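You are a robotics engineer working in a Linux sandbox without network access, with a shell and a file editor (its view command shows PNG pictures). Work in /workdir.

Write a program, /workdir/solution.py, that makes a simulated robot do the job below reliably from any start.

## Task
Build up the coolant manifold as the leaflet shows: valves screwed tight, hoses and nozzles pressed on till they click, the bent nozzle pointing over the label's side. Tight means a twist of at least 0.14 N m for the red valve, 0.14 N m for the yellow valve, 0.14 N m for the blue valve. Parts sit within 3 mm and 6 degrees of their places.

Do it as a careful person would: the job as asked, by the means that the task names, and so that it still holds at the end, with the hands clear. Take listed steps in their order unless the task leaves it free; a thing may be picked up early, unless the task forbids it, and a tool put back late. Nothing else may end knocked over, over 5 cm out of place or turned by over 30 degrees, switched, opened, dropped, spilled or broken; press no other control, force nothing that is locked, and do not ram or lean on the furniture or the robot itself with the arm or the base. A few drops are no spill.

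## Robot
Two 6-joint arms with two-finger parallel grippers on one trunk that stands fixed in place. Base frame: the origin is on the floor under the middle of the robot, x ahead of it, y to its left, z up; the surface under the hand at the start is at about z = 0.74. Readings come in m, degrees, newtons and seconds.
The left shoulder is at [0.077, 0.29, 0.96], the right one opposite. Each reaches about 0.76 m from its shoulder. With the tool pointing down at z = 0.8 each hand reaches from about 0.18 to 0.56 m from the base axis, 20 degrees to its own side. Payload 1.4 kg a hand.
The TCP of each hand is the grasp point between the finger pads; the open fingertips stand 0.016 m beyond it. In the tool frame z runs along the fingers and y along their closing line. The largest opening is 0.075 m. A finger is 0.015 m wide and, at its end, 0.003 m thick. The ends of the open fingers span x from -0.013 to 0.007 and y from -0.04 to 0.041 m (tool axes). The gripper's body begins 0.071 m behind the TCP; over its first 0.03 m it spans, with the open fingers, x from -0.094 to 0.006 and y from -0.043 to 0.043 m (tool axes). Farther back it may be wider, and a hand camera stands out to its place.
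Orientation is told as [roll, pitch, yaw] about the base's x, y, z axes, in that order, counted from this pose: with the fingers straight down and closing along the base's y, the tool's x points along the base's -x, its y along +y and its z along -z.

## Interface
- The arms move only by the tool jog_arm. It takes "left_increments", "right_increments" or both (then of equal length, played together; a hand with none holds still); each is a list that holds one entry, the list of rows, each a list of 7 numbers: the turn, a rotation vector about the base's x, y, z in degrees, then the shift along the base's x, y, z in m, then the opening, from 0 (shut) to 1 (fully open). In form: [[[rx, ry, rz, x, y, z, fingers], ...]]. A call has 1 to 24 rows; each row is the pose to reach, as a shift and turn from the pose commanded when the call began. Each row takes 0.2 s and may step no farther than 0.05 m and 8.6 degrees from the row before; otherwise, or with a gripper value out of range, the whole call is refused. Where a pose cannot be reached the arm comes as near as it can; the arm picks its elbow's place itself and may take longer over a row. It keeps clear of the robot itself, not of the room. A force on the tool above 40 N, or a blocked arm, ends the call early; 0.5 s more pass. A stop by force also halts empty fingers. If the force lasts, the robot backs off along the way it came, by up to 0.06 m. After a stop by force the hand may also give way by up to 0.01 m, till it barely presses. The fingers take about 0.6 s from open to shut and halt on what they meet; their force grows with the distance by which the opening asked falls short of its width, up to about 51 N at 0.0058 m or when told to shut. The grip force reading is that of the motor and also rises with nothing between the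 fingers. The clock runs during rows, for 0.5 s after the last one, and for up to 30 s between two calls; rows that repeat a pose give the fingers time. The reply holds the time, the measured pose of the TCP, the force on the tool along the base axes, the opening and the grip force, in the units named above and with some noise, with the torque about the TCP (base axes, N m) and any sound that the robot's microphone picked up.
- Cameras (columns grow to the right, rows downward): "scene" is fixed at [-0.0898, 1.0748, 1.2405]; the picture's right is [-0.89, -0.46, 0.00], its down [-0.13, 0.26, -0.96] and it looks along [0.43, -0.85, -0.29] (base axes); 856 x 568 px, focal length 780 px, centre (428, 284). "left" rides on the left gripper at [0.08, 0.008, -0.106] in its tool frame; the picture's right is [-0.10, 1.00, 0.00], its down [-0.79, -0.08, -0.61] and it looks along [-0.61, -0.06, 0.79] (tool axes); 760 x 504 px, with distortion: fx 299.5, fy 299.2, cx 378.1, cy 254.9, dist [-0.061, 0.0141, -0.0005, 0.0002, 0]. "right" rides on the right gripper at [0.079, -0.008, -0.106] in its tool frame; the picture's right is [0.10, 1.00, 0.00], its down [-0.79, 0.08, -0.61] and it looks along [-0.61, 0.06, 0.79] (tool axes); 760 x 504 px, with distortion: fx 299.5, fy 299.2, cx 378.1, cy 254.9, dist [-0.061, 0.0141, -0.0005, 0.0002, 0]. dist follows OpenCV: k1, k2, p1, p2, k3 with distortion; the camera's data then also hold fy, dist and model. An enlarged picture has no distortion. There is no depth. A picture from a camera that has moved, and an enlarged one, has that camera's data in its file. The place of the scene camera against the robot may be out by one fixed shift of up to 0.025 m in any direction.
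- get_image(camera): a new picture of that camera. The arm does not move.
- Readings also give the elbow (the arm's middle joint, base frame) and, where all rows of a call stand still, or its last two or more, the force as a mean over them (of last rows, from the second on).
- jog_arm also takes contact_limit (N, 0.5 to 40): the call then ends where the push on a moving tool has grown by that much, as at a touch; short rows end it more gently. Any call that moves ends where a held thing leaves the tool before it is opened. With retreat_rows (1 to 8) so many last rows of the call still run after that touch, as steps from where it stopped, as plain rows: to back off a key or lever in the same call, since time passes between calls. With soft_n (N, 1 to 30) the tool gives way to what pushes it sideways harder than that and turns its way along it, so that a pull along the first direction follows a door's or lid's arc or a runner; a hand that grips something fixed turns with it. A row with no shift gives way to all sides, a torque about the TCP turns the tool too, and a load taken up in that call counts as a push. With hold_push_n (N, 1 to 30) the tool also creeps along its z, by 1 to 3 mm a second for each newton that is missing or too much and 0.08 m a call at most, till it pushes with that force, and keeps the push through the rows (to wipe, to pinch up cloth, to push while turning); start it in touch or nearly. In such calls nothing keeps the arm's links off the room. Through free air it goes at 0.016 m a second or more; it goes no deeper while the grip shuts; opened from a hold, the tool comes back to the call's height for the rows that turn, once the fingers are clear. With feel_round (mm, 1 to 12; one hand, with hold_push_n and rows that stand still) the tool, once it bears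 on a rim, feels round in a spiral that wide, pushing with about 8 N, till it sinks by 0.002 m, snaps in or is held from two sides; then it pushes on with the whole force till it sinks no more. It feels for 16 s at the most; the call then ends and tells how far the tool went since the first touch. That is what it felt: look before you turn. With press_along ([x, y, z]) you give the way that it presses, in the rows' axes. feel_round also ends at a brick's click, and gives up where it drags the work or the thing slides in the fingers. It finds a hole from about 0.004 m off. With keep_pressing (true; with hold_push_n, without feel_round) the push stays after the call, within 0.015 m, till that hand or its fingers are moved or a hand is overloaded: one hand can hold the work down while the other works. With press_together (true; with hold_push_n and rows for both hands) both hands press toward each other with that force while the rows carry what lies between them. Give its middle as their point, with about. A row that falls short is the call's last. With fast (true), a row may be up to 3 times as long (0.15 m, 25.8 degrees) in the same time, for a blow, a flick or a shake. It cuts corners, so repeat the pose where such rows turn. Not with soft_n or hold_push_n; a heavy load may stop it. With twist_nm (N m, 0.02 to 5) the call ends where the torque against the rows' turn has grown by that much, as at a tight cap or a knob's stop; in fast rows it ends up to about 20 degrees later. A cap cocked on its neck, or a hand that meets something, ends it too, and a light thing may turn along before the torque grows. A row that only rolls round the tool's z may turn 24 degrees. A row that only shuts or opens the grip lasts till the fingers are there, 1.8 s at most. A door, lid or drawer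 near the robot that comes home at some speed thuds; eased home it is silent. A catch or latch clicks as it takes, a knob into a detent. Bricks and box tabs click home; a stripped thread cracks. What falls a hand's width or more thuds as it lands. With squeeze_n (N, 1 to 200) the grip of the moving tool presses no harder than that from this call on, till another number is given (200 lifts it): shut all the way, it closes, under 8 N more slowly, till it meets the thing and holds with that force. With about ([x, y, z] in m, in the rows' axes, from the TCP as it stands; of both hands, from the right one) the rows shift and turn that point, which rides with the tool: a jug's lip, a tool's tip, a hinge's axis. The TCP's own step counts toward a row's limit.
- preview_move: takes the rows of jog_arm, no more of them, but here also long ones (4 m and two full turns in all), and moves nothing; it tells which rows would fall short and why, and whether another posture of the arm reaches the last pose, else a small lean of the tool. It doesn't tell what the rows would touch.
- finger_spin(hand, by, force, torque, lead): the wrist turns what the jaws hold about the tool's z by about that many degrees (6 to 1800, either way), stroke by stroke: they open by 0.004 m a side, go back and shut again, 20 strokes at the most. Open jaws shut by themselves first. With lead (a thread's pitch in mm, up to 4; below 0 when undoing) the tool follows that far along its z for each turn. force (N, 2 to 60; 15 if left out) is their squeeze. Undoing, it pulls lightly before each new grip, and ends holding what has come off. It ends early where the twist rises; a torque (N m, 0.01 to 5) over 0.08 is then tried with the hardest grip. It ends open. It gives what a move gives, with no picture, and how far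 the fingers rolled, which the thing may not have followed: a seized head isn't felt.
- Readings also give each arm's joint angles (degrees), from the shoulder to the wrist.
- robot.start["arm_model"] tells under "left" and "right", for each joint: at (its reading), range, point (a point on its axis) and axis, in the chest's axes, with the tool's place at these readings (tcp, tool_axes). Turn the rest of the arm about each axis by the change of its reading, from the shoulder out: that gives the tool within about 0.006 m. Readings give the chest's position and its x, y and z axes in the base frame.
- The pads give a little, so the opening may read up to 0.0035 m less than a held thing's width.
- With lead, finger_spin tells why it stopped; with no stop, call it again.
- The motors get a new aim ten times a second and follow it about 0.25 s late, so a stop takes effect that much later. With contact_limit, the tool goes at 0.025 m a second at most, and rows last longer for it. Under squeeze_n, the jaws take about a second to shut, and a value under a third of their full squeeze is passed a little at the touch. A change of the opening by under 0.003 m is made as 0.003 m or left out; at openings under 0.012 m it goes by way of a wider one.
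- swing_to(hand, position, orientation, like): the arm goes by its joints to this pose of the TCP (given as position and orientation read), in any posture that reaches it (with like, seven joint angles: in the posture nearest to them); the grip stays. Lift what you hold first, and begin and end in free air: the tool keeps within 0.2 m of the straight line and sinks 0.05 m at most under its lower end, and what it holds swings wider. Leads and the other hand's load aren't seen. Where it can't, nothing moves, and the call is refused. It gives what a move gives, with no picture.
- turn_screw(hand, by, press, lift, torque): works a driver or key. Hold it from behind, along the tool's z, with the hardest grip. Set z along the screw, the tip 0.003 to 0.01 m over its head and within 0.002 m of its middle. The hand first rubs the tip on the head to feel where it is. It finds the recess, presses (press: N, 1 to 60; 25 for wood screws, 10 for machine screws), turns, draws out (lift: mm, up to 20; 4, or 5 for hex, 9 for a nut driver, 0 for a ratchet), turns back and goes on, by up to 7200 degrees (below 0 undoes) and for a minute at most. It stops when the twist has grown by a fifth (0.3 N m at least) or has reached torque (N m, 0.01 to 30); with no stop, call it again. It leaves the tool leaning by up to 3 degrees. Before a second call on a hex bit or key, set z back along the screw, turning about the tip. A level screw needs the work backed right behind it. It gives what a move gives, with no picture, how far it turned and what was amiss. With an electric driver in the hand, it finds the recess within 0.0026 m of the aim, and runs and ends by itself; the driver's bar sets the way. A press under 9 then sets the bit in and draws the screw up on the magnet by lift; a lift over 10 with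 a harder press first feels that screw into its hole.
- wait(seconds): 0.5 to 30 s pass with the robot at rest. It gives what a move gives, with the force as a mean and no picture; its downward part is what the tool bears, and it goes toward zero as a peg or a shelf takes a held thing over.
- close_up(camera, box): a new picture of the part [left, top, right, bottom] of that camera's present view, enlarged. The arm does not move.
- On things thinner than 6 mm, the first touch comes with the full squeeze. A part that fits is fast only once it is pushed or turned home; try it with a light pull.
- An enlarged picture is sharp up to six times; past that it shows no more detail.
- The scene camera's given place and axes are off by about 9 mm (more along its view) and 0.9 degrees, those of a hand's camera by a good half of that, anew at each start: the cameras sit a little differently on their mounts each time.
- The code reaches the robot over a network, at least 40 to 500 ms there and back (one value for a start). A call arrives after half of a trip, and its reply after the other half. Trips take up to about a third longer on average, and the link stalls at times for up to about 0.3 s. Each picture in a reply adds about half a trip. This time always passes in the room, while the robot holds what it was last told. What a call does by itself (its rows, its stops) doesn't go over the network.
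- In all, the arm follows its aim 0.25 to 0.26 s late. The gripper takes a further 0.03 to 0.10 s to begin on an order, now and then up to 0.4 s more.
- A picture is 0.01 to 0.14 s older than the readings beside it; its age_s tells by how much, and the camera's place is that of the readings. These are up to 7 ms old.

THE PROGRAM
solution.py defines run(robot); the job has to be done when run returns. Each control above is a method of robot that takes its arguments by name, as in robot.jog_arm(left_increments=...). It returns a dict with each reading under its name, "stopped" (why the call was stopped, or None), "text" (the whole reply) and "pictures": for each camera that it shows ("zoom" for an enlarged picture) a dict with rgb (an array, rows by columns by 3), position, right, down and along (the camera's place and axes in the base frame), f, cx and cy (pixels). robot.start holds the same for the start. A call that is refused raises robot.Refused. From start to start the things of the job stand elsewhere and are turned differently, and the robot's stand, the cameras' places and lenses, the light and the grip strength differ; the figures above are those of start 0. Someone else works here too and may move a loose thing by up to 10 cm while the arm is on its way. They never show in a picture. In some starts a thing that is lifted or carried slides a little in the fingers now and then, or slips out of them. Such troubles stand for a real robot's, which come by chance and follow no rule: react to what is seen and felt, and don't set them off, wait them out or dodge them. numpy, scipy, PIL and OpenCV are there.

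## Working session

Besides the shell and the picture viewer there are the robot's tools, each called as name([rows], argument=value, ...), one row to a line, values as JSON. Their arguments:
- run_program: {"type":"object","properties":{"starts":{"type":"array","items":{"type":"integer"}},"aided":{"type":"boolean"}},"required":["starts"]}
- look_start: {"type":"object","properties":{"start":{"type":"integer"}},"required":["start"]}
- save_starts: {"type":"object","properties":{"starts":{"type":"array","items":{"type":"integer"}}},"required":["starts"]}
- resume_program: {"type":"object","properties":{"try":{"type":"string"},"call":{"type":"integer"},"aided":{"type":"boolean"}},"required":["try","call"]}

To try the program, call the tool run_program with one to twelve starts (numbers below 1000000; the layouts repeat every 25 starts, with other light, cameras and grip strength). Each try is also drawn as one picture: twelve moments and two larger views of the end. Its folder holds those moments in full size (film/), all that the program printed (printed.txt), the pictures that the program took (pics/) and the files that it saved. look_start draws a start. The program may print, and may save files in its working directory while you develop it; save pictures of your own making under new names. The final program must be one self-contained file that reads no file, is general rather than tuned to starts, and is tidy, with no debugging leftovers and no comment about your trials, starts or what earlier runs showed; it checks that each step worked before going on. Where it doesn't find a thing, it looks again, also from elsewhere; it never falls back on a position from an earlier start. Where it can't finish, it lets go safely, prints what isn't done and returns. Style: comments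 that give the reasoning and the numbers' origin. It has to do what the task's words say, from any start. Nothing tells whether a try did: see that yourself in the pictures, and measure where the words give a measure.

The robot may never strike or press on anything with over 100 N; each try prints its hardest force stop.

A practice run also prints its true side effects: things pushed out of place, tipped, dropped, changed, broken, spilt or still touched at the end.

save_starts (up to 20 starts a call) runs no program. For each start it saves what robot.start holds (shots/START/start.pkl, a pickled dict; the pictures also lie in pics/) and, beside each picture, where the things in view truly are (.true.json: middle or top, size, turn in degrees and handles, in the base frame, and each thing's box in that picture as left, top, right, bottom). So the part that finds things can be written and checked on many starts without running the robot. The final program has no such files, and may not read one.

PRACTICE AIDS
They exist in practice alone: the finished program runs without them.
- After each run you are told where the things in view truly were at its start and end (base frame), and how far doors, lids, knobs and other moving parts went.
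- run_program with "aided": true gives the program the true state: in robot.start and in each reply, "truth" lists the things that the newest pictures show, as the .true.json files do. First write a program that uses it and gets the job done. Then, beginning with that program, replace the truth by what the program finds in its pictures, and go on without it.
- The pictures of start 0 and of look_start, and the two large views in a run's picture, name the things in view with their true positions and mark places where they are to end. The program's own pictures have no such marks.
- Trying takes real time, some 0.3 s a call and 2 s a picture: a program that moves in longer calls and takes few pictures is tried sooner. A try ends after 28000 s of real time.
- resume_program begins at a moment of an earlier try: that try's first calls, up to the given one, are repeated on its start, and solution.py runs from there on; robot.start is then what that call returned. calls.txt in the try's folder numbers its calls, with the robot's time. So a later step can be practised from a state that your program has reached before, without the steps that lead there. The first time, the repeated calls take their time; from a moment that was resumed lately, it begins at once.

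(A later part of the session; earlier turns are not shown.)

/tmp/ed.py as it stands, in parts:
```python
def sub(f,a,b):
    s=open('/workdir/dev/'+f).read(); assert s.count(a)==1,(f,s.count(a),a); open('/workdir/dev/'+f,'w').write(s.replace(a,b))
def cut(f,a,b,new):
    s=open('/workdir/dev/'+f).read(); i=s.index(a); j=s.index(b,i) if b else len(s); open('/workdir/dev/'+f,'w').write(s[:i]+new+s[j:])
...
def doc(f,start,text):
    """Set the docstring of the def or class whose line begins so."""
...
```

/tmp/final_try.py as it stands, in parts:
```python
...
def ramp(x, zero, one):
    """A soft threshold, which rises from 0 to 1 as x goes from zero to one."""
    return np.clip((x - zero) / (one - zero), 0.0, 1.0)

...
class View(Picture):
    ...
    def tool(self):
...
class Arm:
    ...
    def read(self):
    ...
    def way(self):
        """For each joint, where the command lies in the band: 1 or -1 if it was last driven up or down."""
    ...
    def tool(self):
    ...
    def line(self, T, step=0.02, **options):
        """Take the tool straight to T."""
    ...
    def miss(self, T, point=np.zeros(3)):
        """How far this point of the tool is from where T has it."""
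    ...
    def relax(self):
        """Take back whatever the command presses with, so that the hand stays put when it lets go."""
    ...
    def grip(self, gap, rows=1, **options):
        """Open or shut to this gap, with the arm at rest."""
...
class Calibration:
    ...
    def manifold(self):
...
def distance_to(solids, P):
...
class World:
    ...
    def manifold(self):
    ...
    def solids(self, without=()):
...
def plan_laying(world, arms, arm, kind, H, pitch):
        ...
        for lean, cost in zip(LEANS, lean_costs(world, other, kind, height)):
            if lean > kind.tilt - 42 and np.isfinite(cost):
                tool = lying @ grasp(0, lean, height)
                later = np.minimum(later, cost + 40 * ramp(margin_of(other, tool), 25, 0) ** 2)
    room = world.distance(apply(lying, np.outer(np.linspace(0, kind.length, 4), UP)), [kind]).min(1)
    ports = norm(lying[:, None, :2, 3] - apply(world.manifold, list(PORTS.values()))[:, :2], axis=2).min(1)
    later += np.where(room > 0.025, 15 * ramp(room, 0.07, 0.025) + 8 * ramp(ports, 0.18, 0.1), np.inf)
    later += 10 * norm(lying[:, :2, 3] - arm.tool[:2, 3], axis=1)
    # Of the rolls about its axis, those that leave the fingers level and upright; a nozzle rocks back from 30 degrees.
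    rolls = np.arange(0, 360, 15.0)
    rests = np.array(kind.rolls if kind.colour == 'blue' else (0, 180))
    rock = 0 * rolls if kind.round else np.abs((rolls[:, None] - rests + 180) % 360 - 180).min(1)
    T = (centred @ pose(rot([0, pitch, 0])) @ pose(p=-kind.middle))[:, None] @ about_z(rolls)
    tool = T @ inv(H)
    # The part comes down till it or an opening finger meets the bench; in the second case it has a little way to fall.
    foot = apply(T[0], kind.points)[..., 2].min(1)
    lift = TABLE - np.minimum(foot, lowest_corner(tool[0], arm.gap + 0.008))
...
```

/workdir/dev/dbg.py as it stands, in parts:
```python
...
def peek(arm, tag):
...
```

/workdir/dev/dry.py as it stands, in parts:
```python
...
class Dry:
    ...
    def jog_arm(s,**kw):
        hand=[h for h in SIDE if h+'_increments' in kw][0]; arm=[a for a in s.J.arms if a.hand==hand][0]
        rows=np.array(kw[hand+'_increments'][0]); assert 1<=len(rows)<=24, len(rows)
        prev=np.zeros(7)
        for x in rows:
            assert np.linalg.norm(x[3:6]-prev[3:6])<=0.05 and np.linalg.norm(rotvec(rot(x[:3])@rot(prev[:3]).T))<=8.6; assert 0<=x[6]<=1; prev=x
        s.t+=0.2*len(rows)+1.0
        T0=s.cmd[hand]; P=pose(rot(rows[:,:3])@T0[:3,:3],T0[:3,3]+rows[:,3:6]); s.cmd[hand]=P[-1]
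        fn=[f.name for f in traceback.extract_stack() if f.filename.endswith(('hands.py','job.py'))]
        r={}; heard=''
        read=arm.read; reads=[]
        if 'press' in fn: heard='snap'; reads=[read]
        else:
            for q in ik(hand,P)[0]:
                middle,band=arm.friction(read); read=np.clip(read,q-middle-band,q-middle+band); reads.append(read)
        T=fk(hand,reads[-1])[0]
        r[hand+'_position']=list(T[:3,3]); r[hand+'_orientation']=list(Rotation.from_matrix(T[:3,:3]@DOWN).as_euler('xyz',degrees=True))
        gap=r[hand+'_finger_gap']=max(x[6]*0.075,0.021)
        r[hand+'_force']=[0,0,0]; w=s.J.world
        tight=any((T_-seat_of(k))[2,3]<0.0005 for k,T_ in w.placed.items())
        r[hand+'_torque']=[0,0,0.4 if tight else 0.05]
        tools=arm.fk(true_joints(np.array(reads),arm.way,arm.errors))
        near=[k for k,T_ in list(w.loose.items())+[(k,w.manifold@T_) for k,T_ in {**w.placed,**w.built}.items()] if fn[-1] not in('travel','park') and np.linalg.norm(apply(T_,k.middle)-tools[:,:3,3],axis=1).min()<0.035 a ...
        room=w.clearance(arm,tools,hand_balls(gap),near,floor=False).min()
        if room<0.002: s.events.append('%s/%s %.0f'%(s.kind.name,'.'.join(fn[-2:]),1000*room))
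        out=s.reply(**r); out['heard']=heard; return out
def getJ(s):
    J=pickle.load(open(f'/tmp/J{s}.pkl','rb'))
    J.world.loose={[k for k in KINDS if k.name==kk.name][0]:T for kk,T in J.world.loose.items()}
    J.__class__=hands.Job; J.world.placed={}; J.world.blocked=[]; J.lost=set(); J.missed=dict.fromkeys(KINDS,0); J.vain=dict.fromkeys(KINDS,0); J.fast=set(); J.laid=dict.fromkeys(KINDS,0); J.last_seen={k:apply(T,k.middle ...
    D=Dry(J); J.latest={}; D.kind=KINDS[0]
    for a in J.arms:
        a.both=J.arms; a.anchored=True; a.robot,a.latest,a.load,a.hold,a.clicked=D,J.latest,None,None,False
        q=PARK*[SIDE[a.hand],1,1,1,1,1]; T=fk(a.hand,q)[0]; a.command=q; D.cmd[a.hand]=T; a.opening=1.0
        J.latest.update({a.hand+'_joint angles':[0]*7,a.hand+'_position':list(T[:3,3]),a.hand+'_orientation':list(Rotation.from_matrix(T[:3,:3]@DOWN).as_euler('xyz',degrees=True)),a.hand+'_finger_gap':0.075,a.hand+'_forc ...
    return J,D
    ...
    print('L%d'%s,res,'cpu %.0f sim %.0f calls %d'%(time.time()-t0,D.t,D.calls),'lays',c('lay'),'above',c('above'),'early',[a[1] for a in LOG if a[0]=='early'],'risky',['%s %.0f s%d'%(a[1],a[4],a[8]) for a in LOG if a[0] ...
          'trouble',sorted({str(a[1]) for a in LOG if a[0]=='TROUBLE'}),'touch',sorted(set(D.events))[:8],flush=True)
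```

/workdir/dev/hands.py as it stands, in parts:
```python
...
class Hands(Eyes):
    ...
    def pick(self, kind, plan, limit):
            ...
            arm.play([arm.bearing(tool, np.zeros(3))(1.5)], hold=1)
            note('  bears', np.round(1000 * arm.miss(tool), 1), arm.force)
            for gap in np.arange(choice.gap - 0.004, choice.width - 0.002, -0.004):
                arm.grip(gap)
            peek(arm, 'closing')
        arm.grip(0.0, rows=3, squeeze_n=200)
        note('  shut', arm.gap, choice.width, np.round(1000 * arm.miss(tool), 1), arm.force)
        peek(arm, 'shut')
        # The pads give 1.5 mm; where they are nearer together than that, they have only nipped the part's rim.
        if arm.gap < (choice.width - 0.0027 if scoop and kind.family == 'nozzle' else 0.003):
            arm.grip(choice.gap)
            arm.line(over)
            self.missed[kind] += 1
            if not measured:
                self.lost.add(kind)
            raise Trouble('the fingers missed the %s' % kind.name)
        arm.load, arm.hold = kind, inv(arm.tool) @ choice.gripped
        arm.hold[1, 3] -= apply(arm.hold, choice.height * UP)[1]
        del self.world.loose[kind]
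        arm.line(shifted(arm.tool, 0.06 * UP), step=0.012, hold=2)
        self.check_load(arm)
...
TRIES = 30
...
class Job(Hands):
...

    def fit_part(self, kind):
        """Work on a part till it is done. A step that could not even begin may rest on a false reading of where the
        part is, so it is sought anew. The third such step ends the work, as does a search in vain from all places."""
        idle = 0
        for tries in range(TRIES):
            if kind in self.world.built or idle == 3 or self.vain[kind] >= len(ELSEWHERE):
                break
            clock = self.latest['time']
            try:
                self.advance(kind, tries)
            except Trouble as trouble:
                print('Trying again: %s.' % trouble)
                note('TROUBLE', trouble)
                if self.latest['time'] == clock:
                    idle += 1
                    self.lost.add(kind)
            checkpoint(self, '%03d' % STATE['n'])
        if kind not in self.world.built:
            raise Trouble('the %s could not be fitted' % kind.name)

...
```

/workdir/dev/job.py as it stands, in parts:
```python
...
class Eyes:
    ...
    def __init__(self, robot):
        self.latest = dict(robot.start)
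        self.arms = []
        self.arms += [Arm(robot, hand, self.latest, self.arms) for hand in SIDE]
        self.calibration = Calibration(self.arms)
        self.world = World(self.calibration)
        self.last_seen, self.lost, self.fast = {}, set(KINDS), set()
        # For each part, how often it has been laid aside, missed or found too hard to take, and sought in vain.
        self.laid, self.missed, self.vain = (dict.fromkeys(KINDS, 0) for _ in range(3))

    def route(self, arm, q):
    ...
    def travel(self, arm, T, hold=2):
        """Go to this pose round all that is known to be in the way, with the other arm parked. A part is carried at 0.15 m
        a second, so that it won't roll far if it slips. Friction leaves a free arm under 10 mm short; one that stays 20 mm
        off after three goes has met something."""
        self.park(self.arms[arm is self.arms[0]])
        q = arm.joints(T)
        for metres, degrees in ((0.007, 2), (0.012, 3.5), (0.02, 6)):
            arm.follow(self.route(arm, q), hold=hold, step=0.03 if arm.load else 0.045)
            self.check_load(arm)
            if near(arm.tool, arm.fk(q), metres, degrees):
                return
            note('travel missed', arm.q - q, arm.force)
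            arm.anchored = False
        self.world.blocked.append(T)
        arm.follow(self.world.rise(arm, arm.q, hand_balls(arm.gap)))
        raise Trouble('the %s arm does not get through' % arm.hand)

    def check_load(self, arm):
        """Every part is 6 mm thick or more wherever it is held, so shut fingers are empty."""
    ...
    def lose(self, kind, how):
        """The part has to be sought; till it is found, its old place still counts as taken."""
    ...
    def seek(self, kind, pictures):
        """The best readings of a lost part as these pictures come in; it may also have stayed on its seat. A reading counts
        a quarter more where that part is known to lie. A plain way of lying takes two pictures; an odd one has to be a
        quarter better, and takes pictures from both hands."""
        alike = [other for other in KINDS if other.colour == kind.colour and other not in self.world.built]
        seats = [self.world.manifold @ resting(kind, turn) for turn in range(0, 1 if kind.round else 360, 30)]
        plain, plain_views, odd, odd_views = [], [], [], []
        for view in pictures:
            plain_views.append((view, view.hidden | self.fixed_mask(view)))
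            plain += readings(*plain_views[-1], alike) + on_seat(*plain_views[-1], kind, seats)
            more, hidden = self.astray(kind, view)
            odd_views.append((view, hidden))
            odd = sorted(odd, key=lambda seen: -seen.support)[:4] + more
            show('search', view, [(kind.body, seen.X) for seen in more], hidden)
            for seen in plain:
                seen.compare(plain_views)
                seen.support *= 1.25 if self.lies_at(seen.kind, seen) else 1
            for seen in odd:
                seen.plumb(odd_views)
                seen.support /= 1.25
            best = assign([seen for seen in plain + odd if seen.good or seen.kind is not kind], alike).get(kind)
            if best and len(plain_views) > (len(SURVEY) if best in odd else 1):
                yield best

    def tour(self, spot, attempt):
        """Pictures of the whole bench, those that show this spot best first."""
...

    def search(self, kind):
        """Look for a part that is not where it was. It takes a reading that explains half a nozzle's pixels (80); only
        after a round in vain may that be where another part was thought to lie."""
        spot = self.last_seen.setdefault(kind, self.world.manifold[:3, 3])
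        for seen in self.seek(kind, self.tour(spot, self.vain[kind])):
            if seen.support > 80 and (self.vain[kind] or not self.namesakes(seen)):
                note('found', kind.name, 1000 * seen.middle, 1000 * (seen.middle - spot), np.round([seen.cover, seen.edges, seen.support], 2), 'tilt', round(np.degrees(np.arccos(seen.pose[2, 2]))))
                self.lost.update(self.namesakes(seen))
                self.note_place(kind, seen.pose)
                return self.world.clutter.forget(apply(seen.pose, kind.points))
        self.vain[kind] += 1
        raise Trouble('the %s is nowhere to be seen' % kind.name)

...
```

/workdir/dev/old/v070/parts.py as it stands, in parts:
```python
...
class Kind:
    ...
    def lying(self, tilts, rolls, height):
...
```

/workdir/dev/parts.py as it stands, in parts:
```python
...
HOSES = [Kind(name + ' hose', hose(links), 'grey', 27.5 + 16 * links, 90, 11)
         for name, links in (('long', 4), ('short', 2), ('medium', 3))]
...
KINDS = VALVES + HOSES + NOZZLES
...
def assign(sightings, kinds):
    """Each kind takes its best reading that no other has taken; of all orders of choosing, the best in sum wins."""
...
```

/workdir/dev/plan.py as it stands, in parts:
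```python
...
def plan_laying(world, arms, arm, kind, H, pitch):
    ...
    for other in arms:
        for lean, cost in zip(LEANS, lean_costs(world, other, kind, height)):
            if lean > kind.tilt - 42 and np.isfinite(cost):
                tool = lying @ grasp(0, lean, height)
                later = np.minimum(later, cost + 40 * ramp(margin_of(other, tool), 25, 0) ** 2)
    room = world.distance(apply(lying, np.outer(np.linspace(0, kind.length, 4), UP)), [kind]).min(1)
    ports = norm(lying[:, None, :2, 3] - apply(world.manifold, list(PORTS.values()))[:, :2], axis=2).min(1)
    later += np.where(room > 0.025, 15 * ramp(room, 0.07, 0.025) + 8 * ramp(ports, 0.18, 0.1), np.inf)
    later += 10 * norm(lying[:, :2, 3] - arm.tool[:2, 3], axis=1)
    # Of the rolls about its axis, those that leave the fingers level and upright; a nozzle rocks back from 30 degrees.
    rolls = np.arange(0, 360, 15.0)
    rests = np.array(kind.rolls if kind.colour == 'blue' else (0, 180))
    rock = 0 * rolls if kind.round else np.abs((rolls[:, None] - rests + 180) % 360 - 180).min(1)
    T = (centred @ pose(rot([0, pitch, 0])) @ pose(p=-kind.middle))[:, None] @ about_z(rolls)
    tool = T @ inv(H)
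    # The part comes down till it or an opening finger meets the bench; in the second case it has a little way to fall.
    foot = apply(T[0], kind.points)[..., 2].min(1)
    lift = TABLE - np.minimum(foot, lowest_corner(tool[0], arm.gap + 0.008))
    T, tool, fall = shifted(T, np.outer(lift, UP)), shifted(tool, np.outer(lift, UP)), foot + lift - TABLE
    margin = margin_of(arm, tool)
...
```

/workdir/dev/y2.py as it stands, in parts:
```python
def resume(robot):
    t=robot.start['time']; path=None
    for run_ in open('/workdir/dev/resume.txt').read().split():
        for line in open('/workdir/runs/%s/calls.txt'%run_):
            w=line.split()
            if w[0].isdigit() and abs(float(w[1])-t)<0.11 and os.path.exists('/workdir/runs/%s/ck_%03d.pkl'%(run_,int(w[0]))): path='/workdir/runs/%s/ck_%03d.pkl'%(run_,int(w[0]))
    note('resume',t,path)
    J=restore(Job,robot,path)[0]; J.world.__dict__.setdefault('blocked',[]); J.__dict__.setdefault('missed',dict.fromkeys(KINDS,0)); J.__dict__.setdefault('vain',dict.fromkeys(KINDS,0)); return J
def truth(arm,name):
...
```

```bash
cd /workdir/dev; cat > /tmp/e.py <<'EOF'
exec(open('/tmp/ed.py').read())
cut('hands.py',"        # The pads give 1.5 mm; where they","            arm.grip(choice.gap)\n            arm.line(over)\n            self.missed",
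'''        # The pads give 1.5 mm; where they are nearer together than that, they have only nipped the part's rim. No piece of
        # a part is 12 mm wider than where it is held.
        if not (choice.width - 0.0027 if scoop and kind.family == 'nozzle' else 0.003) < arm.gap < choice.width + 0.012:
''')
sub('hands.py','''        self.check_load(arm)
        peek(arm, 'lifted')
''','''        self.check_load(arm)
        peek(arm, 'lifted')
        if arm.miss(tool)[2] < 0.015:
            arm.load = None
            arm.relax()
            arm.grip(choice.gap, rows=2)
            arm.line(over)
            self.lose(kind, 'does not come up')
''')
cut('hands.py','''        """Work on a part till it is done.''',"            clock = self.latest",
'''        """X"""
        idle, blocked = 0, len(self.world.blocked)
        for tries in range(TRIES):
            if kind in self.world.built or max(idle, self.vain[kind], len(self.world.blocked) - blocked) >= 3:
                break
''')
doc('hands.py','def fit_part','Work on a part till it is done. A step that could not even begin may rest on a false reading of where the part is, so it is sought anew. The third such step ends the work, as does the third search in vain or the third blocked way.')
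sub('job.py','''        # For each part, how often it has been laid aside, missed or found too hard to take, and sought in vain.
        self.laid, self.missed, self.vain = (dict.fromkeys(KINDS, 0) for _ in range(3))
''','''        # For each part, how often it has been laid aside, missed or found too hard to take, sought, and sought in vain.
        self.laid, self.missed, self.sought, self.vain = (dict.fromkeys(KINDS, 0) for _ in range(4))
''')
sub('job.py','''        for seen in self.seek(kind, self.tour(spot, self.vain[kind])):
''','''        self.sought[kind] += 1
        for seen in self.seek(kind, self.tour(spot, self.sought[kind] - 1)):
''')
doc('job.py','def search',"Look for a part that is not where it was, each time from other places. It takes a reading that explains half a nozzle's pixels (80); only after a round in vain may that be where another part was thought to lie.")
sub('job.py','''            best = assign([seen for seen in plain + odd if seen.good or seen.kind is not kind], alike).get(kind)
''','''            # Shaded steel can pass for a hose, but no part lies inside the manifold.
            possible = [seen for seen in plain + odd if distance_to(self.world.solids(KINDS), seen.middle) > 0]
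            best = assign([seen for seen in possible if seen.good or seen.kind is not kind], alike).get(kind)
''')
sub('plan.py','''    later += 10 * norm(lying[:, :2, 3] - arm.tool[:2, 3], axis=1)
''','''    later += 10 * norm(lying[:, :2, 3] - arm.tool[:2, 3], axis=1)
    # A hose may roll straight on for 0.2 m, and no hand gets at what lies nearer to the robot than x = 0.2.
    later += 8 * (kind in HOSES) * ramp(x - 0.2 * np.abs(np.sin(np.radians(heading))), 0.2, 0.1)
''')
sub('y2.py',"J.__dict__.setdefault('vain',dict.fromkeys(KINDS,0));","J.__dict__.setdefault('vain',dict.fromkeys(KINDS,0)); J.__dict__.setdefault('sought',dict.fromkeys(KINDS,0));")
sub('dry.py',"J.vain=dict.fromkeys(KINDS,0);","J.vain=dict.fromkeys(KINDS,0); J.sought=dict.fromkeys(KINDS,0);")
EOF
python3 /tmp/e.py; ./b.sh y2; nproc; sed -i "s/,'touch',sorted/,'hoselays',[(a[1][0],*np.round(a[2][:2]).astype(int).tolist(),a[4]) for a in LOG if a[0]=='lay' and 'hose' in a[1]],'touch',sorted/" dry.py; time (for g in "0 1 2 3 4 5" "6 7 8 9 10 11" "12 13 14 15 16 17" "18 19 20 21 22 23 24"; do python3 dry.py $g > "/tmp/dry_${g%% *}.txt" 2>&1 & done; wait); cat /tmp/dry_0.txt /tmp/dry_6.txt /tmp/dry_12.txt /tmp/dry_18.txt | cut -c1-260
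```

```text
built
2
Still running in the background as job /tmp/bash_jobs.1000/8fea062c7747 (pid 26242).
```

```bash
cat /tmp/dry_0.txt /tmp/dry_6.txt /tmp/dry_12.txt /tmp/dry_18.txt | cut -c1-260; ls -la /tmp/dry*; pgrep -fa dry.py
```

```text
L0 ok cpu 150 sim 1087 calls 499 lays 6 above 5 early ['jet nozzle'] risky [] trouble [] hoselays [('m', 330, -80, -45)] touch ['bent nozzle/advance.press_from_above 2', 'bent nozzle/press_from_above.let_go 2', 'medium hose/move_aside.pick -0']
L1 ok cpu 94 sim 1048 calls 486 lays 5 above 6 early ['yellow valve'] risky [] trouble [] hoselays [('s', 330, 80, 150), ('m', 330, 80, 150)] touch ['bent nozzle/advance.press_from_above 1', 'bent nozzle/advance.press_from_above 2', 'bent nozzle/press_from_abo
L2 ok cpu 87 sim 1008 calls 461 lays 5 above 6 early [] risky [] trouble [] hoselays [('m', 420, -200, 120)] touch ['bent nozzle/advance.press_from_above -0', 'bent nozzle/advance.press_from_above 1', 'bent nozzle/press_from_above.let_go -0', 'bent nozzle/pres
L3 ok cpu 109 sim 1060 calls 495 lays 5 above 6 early ['jet nozzle', 'fan nozzle'] risky [] trouble [] hoselays [] touch ['bent nozzle/advance.press_from_above -1', 'bent nozzle/advance.press_from_above 1', 'bent nozzle/advance.press_from_above 2', 'bent nozzl
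L4 ok cpu 113 sim 1038 calls 484 lays 5 above 6 early ['yellow valve'] risky [] trouble [] hoselays [('m', 420, -320, 105)] touch ['bent nozzle/advance.press_from_above -0', 'bent nozzle/advance.press_from_above 1', 'bent nozzle/press_from_above.let_go -0', 'b
L6 ok cpu 126 sim 1065 calls 493 lays 6 above 6 early ['bent nozzle'] risky [] trouble [] hoselays [('s', 390, -320, -90)] touch ['bent nozzle/advance.press_from_above -0', 'bent nozzle/advance.press_from_above -1', 'bent nozzle/advance.press_from_above 1', 'b
L7 ok cpu 150 sim 1037 calls 485 lays 5 above 6 early ['jet nozzle'] risky [] trouble [] hoselays [('m', 330, -200, 105)] touch ['bent nozzle/advance.press_from_above -1', 'bent nozzle/advance.press_from_above 0', 'bent nozzle/advance.press_from_above 1', 'ben
L8 ok cpu 177 sim 1090 calls 511 lays 7 above 6 early ['fan nozzle'] risky [] trouble [] hoselays [('s', 330, -320, -75), ('m', 300, -320, -30)] touch ['bent nozzle/advance.press_from_above -0', 'bent nozzle/advance.press_from_above 0', 'bent nozzle/advance.pr
L9 ok cpu 89 sim 1015 calls 470 lays 4 above 6 early ['fan nozzle'] risky ['jet nozzle 12 s-17'] trouble [] hoselays [] touch ['bent nozzle/advance.press_from_above -0', 'bent nozzle/advance.press_from_above 1', 'bent nozzle/press_from_above.let_go -0', 'bent 
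L12 ok cpu 252 sim 1058 calls 488 lays 6 above 5 early ['medium hose'] risky [] trouble [] hoselays [('m', 330, -200, -45), ('s', 300, 0, -30)] touch ['bent nozzle/advance.press_from_above 1']
L13 ok cpu 297 sim 1144 calls 536 lays 8 above 5 early [] risky ['medium hose 8 s-18', 'fan nozzle 11 s17'] trouble [] hoselays [('s', 360, -320, -120), ('m', 390, -320, 105)] touch ['fan nozzle/move_aside.pick -7', 'fan nozzle/move_aside.pick 2', 'medium hose
L18 ok cpu 117 sim 1040 calls 483 lays 5 above 5 early ['short hose'] risky ['blue valve 11 s-18'] trouble [] hoselays [('s', 420, 320, -105)] touch ['bent nozzle/advance.press_from_above 1', 'bent nozzle/advance.press_from_above 2', 'bent nozzle/press_from_ab
L19 ok cpu 119 sim 1096 calls 505 lays 6 above 6 early [] risky [] trouble [] hoselays [('s', 360, 0, -45), ('m', 420, -240, 120)] touch ['bent nozzle/advance.press_from_above 0', 'bent nozzle/advance.press_from_above 1', 'bent nozzle/advance.press_from_above 
L20 ok cpu 103 sim 1003 calls 465 lays 4 above 5 early [] risky ['short hose 14 s-18'] trouble [] hoselays [('m', 270, 40, -30)] touch ['bent nozzle/advance.press_from_above 1', 'bent nozzle/press_from_above.let_go 1']
L21 ok cpu 146 sim 1115 calls 517 lays 7 above 6 early ['short hose'] risky [] trouble [] hoselays [('s', 300, 120, 45), ('m', 420, -320, -90)] touch ['bent nozzle/advance.press_from_above 1', 'bent nozzle/press_from_above.let_go -0', 'bent nozzle/press_from_a
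-rw-r--r-- 1 agent agent    0 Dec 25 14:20 /tmp/dry.txt
-rw-r--r-- 1 agent agent  395 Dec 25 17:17 /tmp/dry1.txt
-rw-r--r-- 1 agent agent  405 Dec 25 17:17 /tmp/dry19.txt
-rw-r--r-- 1 agent agent  354 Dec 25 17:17 /tmp/dry4.txt
-rw-r--r-- 1 agent agent  263 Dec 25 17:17 /tmp/dry9.txt
-rw-r--r-- 1 agent agent 1675 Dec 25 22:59 /tmp/dry_0.txt
-rw-r--r-- 1 agent agent  610 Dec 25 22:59 /tmp/dry_12.txt
-rw-r--r-- 1 agent agent 1182 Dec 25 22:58 /tmp/dry_18.txt
-rw-r--r-- 1 agent agent 1475 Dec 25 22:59 /tmp/dry_6.txt
```

```bash
kill -- -$(cat /tmp/bash_jobs.1000/8fea062c7747/pid); cd /workdir/dev; cat > /tmp/e.py <<'EOF'
exec(open('/tmp/ed.py').read())
cut('plan.py',"    # A hose may roll straight on","    # Of the rolls about",
'''    # A hose may roll straight on for 0.2 m, and should then still be in reach: beyond x = 0.2 and within y = 0.45.
    rolled = 0.2 * np.abs(lying[:, 1::-1, 2])
    later += 8 * (kind in HOSES) * ramp(np.maximum(0.2 - x + rolled[:, 0], np.abs(y) + rolled[:, 1] - 0.45), 0, 0.1)
''')
EOF
python3 /tmp/e.py; ./b.sh y2; timeout 100 python3 dry.py 20 | cut -c1-250; python3 final.py /tmp/final_try.py; python3 /tmp/t3.py 074_start823 483 3 9
```

```text
built
L20 ok cpu 54 sim 1003 calls 465 lays 4 above 5 early [] risky ['short hose 14 s-18'] trouble [] hoselays [('m', 270, 40, -30)] touch ['bent nozzle/advance.press_from_above 1', 'bent nozzle/press_from_above.let_go 1']
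2731 lines 147694 bytes
undefined set()
long hose ['long hose']
500 21.1 (np.True_, array([  0.66,   0.63,   0.77, 128.93]), array([474.24, 194.13, 773.11]), 108, [])
675 5.4 (np.True_, array([  0.42,   0.89,   0.54, 121.98]), array([455.49, 198.99, 780.22]), 125, [])
```

run_program(starts=[902,906,907,911,915,916,917,918])

```text
start 902: the program ran to its end; ended at 1231 s after 598 calls; force stops 0; side effects: none; picture: runs/075_start902/film.png
truly, at the start (base frame, m): red valve middle [0.33, 0.248, 0.753], turned 64.0 degrees; long jointed hose middle [0.644, -0.34, 0.798], turned -63.0 degrees; jet nozzle middle [0.451, -0.064, 0.748], turned 175.0 degrees; yellow valve middle [0.446, 0.356, 0.753], turned -123.0 degrees; short jointed hose middle [0.454, -0.282, 0.751], turned 132.0 degrees; fan nozzle middle [0.476, -0.393, 0.749], turned -67.0 degrees; blue valve middle [0.467, 0.045, 0.753], turned -65.0 degrees; medium jointed hose middle [0.656, -0.103, 0.751], turned 66.0 degrees; bent nozzle middle [0.451, 0.141, 0.749], turned -104.0 degrees; valve block middle [0.52, 0.28, 0.748], turned -90.0 degrees; leaflet middle [0.721, 0.229, 0.873], turned -84.0 degrees; hose board middle [0.617, -0.286, 0.751], turned -63.0 degrees; scrap tray middle [0.51, 0.51, 0.754], turned -90.0 degrees
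truly, at the end (base frame, m): red valve middle [0.53, 0.095, 0.804], turned 134.0 degrees; long jointed hose middle [0.53, 0.095, 0.868], turned 27.0 degrees; jet nozzle middle [0.53, 0.095, 0.924], turned -153.0 degrees; yellow valve middle [0.53, 0.02, 0.804], turned 173.0 degrees; short jointed hose middle [0.53, 0.02, 0.852], turned -143.0 degrees; fan nozzle middle [0.53, 0.02, 0.891], turned 91.0 degrees; blue valve middle [0.53, -0.055, 0.804], turned 129.0 degrees; medium jointed hose middle [0.53, -0.055, 0.86], turned -2.0 degrees; bent nozzle middle [0.524, -0.055, 0.905], turned -92.0 degrees; scrap tray middle [0.51, 0.51, 0.754], turned -90.0 degrees; cone head middle [0.49, 0.67, 0.784], turned -90.0 degrees; valve block middle [0.52, 0.28, 0.748], turned -90.0 degrees
All nine parts are fitted and checked.

start 906: the program ran to its end; ended at 1299 s after 664 calls; force stops 0; side effects: none; picture: runs/075_start906/film.png
truly, at the start (base frame, m): red valve middle [0.54, 0.26, 0.753], turned -166.0 degrees; long jointed hose middle [0.527, -0.283, 0.798], turned -95.0 degrees; jet nozzle middle [0.614, -0.023, 0.748], turned -141.0 degrees; yellow valve middle [0.389, -0.044, 0.753], turned 142.0 degrees; short jointed hose middle [0.424, -0.338, 0.751], turned 25.0 degrees; fan nozzle middle [0.636, -0.191, 0.749], turned -39.0 degrees; blue valve middle [0.335, 0.366, 0.753], turned 140.0 degrees; medium jointed hose middle [0.387, -0.204, 0.751], turned -18.0 degrees; bent nozzle middle [0.553, 0.032, 0.749], turned 30.0 degrees; valve block middle [0.47, 0.28, 0.748], turned -90.0 degrees; hose board middle [0.531, -0.223, 0.751], turned -95.0 degrees; scrap tray middle [0.46, 0.51, 0.754], turned -90.0 degrees
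truly, at the end (base frame, m): red valve middle [0.48, 0.095, 0.804], turned 168.0 degrees; jet nozzle middle [0.48, 0.095, 0.924], turned -150.0 degrees; yellow valve middle [0.48, 0.02, 0.804], turned 139.0 degrees; short jointed hose middle [0.48, 0.02, 0.852], turned -174.0 degrees; fan nozzle middle [0.48, 0.02, 0.891], turned 89.0 degrees; blue valve middle [0.48, -0.055, 0.804], turned 153.0 degrees; medium jointed hose middle [0.48, -0.055, 0.86], turned -152.0 degrees; bent nozzle middle [0.474, -0.055, 0.905], turned -91.0 degrees; scrap tray middle [0.46, 0.51, 0.754], turned -90.0 degrees; cone head middle [0.44, 0.67, 0.784], turned -90.0 degrees; valve block middle [0.47, 0.28, 0.748], turned -90.0 degrees; rusty bearing middle [0.54, 0.68, 0.746], turned -90.0 degrees; hose board middle [0.531, -0.223, 0.751], turned -95.0 degrees
Trying again: the bent nozzle is not in the fingers.
Trying again: the red valve is not in the fingers.
Trying again: the fan nozzle is not in the fingers.
All nine parts are fitted and checked.

start 907: the program ran to its end; ended at 1278 s after 680 calls; force stops 0; side effects: none; picture: runs/075_start907/film.png
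truly, at the start (base frame, m): red valve middle [0.568, 0.348, 0.753], turned -77.0 degrees; long jointed hose middle [0.612, -0.334, 0.798], turned -103.0 degrees; jet nozzle middle [0.577, 0.049, 0.748], turned -10.0 degrees; yellow valve middle [0.392, 0.02, 0.753], turned 118.0 degrees; short jointed hose middle [0.401, -0.033, 0.751], turned -48.0 degrees; fan nozzle middle [0.447, -0.226, 0.749], turned 90.0 degrees; blue valve middle [0.472, 0.12, 0.753], turned 25.0 degrees; medium jointed hose middle [0.434, -0.446, 0.751], turned -7.0 degrees; bent nozzle middle [0.372, -0.328, 0.749], turned 33.0 degrees; valve block middle [0.47, 0.23, 0.748], turned -90.0 degrees; scrap tray middle [0.46, 0.46, 0.754], turned -90.0 degrees; hose board middle [0.626, -0.275, 0.751], turned -103.0 degrees
truly, at the end (base frame, m): red valve middle [0.48, 0.045, 0.804], turned -122.0 degrees; long jointed hose middle [0.48, 0.045, 0.868], turned 43.0 degrees; jet nozzle middle [0.48, 0.045, 0.924], turned 133.0 degrees; yellow valve middle [0.48, -0.03, 0.804], turned 175.0 degrees; short jointed hose middle [0.48, -0.03, 0.852], turned -148.0 degrees; fan nozzle middle [0.48, -0.03, 0.891], turned 90.0 degrees; blue valve middle [0.48, -0.105, 0.804], turned -143.0 degrees; medium jointed hose middle [0.48, -0.105, 0.86], turned -169.0 degrees; bent nozzle middle [0.475, -0.105, 0.905], turned -91.0 degrees; scrap tray middle [0.46, 0.46, 0.754], turned -90.0 degrees; valve block middle [0.476, 0.261, 0.748], turned -87.0 degrees; rusty bearing middle [0.54, 0.63, 0.746], turned -90.0 degrees
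Trying again: the long hose is not in the fingers.
All nine parts are fitted and checked.

start 911: the program ran to its end; ended at 1330 s after 643 calls; force stops 0; side effects: none; picture: runs/075_start911/film.png
truly, at the start (base frame, m): red valve middle [0.402, 0.259, 0.753], turned 76.0 degrees; long jointed hose middle [0.56, -0.505, 0.798], turned -58.0 degrees; jet nozzle middle [0.42, -0.053, 0.748], turned 58.0 degrees; yellow valve middle [0.559, 0.09, 0.753], turned -78.0 degrees; short jointed hose middle [0.364, -0.287, 0.751], turned 119.0 degrees; fan nozzle middle [0.276, -0.499, 0.749], turned 144.0 degrees; blue valve middle [0.62, 0.157, 0.753], turned 64.0 degrees; medium jointed hose middle [0.557, -0.264, 0.751], turned 159.0 degrees; bent nozzle middle [0.363, -0.192, 0.749], turned 76.0 degrees; valve block middle [0.47, 0.13, 0.748], turned -90.0 degrees; hose board middle [0.528, -0.454, 0.751], turned -58.0 degrees; scrap tray middle [0.46, 0.36, 0.754], turned -90.0 degrees; leaflet middle [0.756, -0.092, 0.873], turned -90.0 degrees
truly, at the end (base frame, m): red valve middle [0.48, -0.055, 0.804], turned 82.0 degrees; long jointed hose middle [0.48, -0.055, 0.868], turned 9.0 degrees; jet nozzle middle [0.48, -0.055, 0.924], turned 165.0 degrees; yellow valve middle [0.48, -0.13, 0.804], turned 141.0 degrees; short jointed hose middle [0.48, -0.13, 0.852], turned 140.0 degrees; fan nozzle middle [0.48, -0.13, 0.892], turned 89.0 degrees; blue valve middle [0.48, -0.205, 0.804], turned 139.0 degrees; medium jointed hose middle [0.48, -0.205, 0.86], turned -124.0 degrees; bent nozzle middle [0.475, -0.205, 0.905], turned -90.0 degrees; cone head middle [0.44, 0.52, 0.784], turned -90.0 degrees; scrap tray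 middle [0.46, 0.36, 0.754], turned -90.0 degrees; hose board middle [0.526, -0.453, 0.751], turned -58.0 degrees; rusty bearing middle [0.54, 0.53, 0.746], turned -90.0 degrees
Trying again: the short hose is not in the fingers.
Trying again: the medium hose is not in the fingers.
All nine parts are fitted and checked.

start 915: the program ran to its end; ended at 1191 s after 646 calls; force stops 0; side effects: none; picture: runs/075_start915/film.png
truly, at the start (base frame, m): red valve middle [0.315, 0.238, 0.753], turned -141.0 degrees; long jointed hose middle [0.611, -0.342, 0.798], turned -84.0 degrees; jet nozzle middle [0.457, -0.326, 0.748], turned -74.0 degrees; yellow valve middle [0.595, -0.128, 0.753], turned 143.0 degrees; short jointed hose middle [0.579, -0.04, 0.751], turned -22.0 degrees; fan nozzle middle [0.58, -0.418, 0.749], turned -97.0 degrees; blue valve middle [0.379, 0.098, 0.753], turned 34.0 degrees; medium jointed hose middle [0.383, -0.063, 0.751], turned 127.0 degrees; bent nozzle middle [0.617, 0.058, 0.749], turned -59.0 degrees; valve block middle [0.47, 0.23, 0.748], turned -90.0 degrees; scrap tray middle [0.46, 0.46, 0.754], turned -90.0 degrees; hose board middle [0.604, -0.282, 0.751], turned -84.0 degrees
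truly, at the end (base frame, m): red valve middle [0.48, 0.045, 0.804], turned 159.0 degrees; long jointed hose middle [0.48, 0.045, 0.868], turned 3.0 degrees; jet nozzle middle [0.48, 0.045, 0.924], turned -172.0 degrees; yellow valve middle [0.48, -0.03, 0.804], turned 93.0 degrees; short jointed hose middle [0.48, -0.03, 0.852], turned -157.0 degrees; fan nozzle middle [0.48, -0.03, 0.891], turned 90.0 degrees; blue valve middle [0.48, -0.105, 0.804], turned 152.0 degrees; medium jointed hose middle [0.48, -0.105, 0.86], turned -159.0 degrees; bent nozzle middle [0.475, -0.105, 0.905], turned -88.0 degrees; scrap tray middle [0.46, 0.46, 0.754], turned -90.0 degrees; cone head middle [0.44, 0.62, 0.784], turned -90.0 degrees; valve block middle [0.47, 0.23, 0.748], turned -90.0 degrees; rusty bearing middle [0.54, 0.63, 0.746], turned -90.0 degrees
Trying again: the short hose is not where it was.
Trying again: the yellow valve is not in the fingers.
All nine parts are fitted and checked.

start 916: the program ran to its end; ended at 1293 s after 643 calls; force stops 0; side effects: none; picture: runs/075_start916/film.png
truly, at the start (base frame, m): red valve middle [0.602, 0.193, 0.753], turned -12.0 degrees; long jointed hose middle [0.585, -0.388, 0.798], turned -63.0 degrees; jet nozzle middle [0.28, -0.21, 0.748], turned -166.0 degrees; yellow valve middle [0.591, 0.286, 0.753], turned -22.0 degrees; short jointed hose middle [0.41, -0.182, 0.751], turned -65.0 degrees; fan nozzle middle [0.59, -0.165, 0.749], turned -53.0 degrees; blue valve middle [0.38, 0.101, 0.753], turned 119.0 degrees; medium jointed hose middle [0.723, -0.359, 0.751], turned 43.0 degrees; bent nozzle middle [0.42, -0.42, 0.749], turned 117.0 degrees; scrap tray middle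 [0.51, 0.46, 0.754], turned -90.0 degrees; cone head middle [0.49, 0.62, 0.784], turned -90.0 degrees; hose board middle [0.558, -0.335, 0.751], turned -63.0 degrees; valve block middle [0.52, 0.23, 0.748], turned -90.0 degrees; rusty bearing middle [0.59, 0.63, 0.746], turned -90.0 degrees
truly, at the end (base frame, m): red valve middle [0.53, 0.045, 0.804], turned 176.0 degrees; long jointed hose middle [0.53, 0.045, 0.868], turned -44.0 degrees; jet nozzle middle [0.53, 0.045, 0.924], turned -152.0 degrees; yellow valve middle [0.53, -0.03, 0.804], turned 120.0 degrees; short jointed hose middle [0.53, -0.03, 0.852], turned -150.0 degrees; fan nozzle middle [0.53, -0.03, 0.891], turned 90.0 degrees; blue valve middle [0.53, -0.105, 0.804], turned -172.0 degrees; medium jointed hose middle [0.53, -0.105, 0.86], turned -123.0 degrees; bent nozzle middle [0.524, -0.105, 0.905], turned -89.0 degrees; scrap tray middle [0.51, 0.46, 0.754], turned -90.0 degrees; hose board middle [0.555, -0.331, 0.751], turned -63.0 degrees; valve block middle [0.52, 0.23, 0.748], turned -90.0 degrees; rusty bearing middle [0.59, 0.63, 0.746], turned -90.0 degrees
All nine parts are fitted and checked.

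start 917: the program ran to its end; ended at 1426 s after 697 calls; force stops 0; side effects: none; picture: runs/075_start917/film.png
truly, at the start (base frame, m): red valve middle [0.582, -0.092, 0.753], turned 28.0 degrees; long jointed hose middle [0.575, -0.451, 0.798], turned -76.0 degrees; jet nozzle middle [0.675, -0.545, 0.748], turned -32.0 degrees; yellow valve middle [0.56, -0.198, 0.753], turned 65.0 degrees; short jointed hose middle [0.662, -0.286, 0.751], turned -45.0 degrees; fan nozzle middle [0.449, -0.324, 0.749], turned -2.0 degrees; blue valve middle [0.545, 0.154, 0.753], turned -40.0 degrees; medium jointed hose middle [0.494, -0.385, 0.755], turned 155.0 degrees; bent nozzle middle [0.296, -0.211, 0.749], turned 28.0 degrees; valve block middle [0.47, 0.13, 0.748], turned -90.0 degrees
truly, at the end (base frame, m): red valve middle [0.48, -0.055, 0.804], turned -68.0 degrees; long jointed hose middle [0.48, -0.055, 0.868], turned 14.0 degrees; yellow valve middle [0.48, -0.13, 0.804], turned -126.0 degrees; short jointed hose middle [0.48, -0.13, 0.852], turned 113.0 degrees; fan nozzle middle [0.48, -0.13, 0.891], turned 90.0 degrees; blue valve middle [0.48, -0.205, 0.804], turned 178.0 degrees; medium jointed hose middle [0.48, -0.205, 0.86], turned -148.0 degrees; bent nozzle middle [0.474, -0.205, 0.905], turned -90.0 degrees; cone head middle [0.44, 0.52, 0.784], turned -90.0 degrees; scrap tray middle [0.46, 0.36, 0.754], turned -90.0 degrees; rusty bearing middle [0.54, 0.53, 0.746], turned -90.0 degrees; hose board middle [0.561, -0.392, 0.751], turned -76.0 degrees
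Trying again: the red valve is not in the fingers.
Trying again: the short hose is not in the fingers.
Trying again: the bent nozzle is not in the fingers.
All nine parts are fitted and checked.

start 918: the program ran to its end; ended at 1297 s after 620 calls; force stops 0; side effects: none; picture: runs/075_start918/film.png
truly, at the start (base frame, m): red valve middle [0.574, 0.155, 0.753], turned -60.0 degrees; long jointed hose middle [0.585, -0.261, 0.798], turned -94.0 degrees; jet nozzle middle [0.573, -0.346, 0.748], turned -118.0 degrees; yellow valve middle [0.613, 0.347, 0.757], turned 25.0 degrees; short jointed hose middle [0.56, 0.094, 0.751], turned -22.0 degrees; fan nozzle middle [0.394, -0.037, 0.749], turned 50.0 degrees; blue valve middle [0.37, 0.173, 0.753], turned 25.0 degrees; medium jointed hose middle [0.478, -0.334, 0.751], turned 171.0 degrees; bent nozzle middle [0.604, 0.01, 0.749], turned -89.0 degrees; valve block middle [0.561, 0.319, 0.748], turned -96.0 degrees
truly, at the end (base frame, m): red valve middle [0.48, 0.145, 0.804], turned 110.0 degrees; long jointed hose middle [0.48, 0.145, 0.868], turned -55.0 degrees; jet nozzle middle [0.48, 0.145, 0.924], turned 173.0 degrees; yellow valve middle [0.48, 0.07, 0.804], turned 173.0 degrees; short jointed hose middle [0.48, 0.07, 0.852], turned 163.0 degrees; fan nozzle middle [0.48, 0.07, 0.891], turned 90.0 degrees; blue valve middle [0.48, -0.005, 0.804], turned 172.0 degrees; medium jointed hose middle [0.48, -0.005, 0.86], turned -54.0 degrees; bent nozzle middle [0.475, -0.005, 0.905], turned -90.0 degrees; scrap tray middle [0.46, 0.56, 0.754], turned -90.0 degrees; cone head middle [0.44, 0.72, 0.784], turned -90.0 degrees; valve block middle [0.561, 0.319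, 0.748], turned -96.0 degrees; rusty bearing middle [0.54, 0.73, 0.746], turned -90.0 degrees
Trying again: the medium hose is not where it was.
All nine parts are fitted and checked.
```

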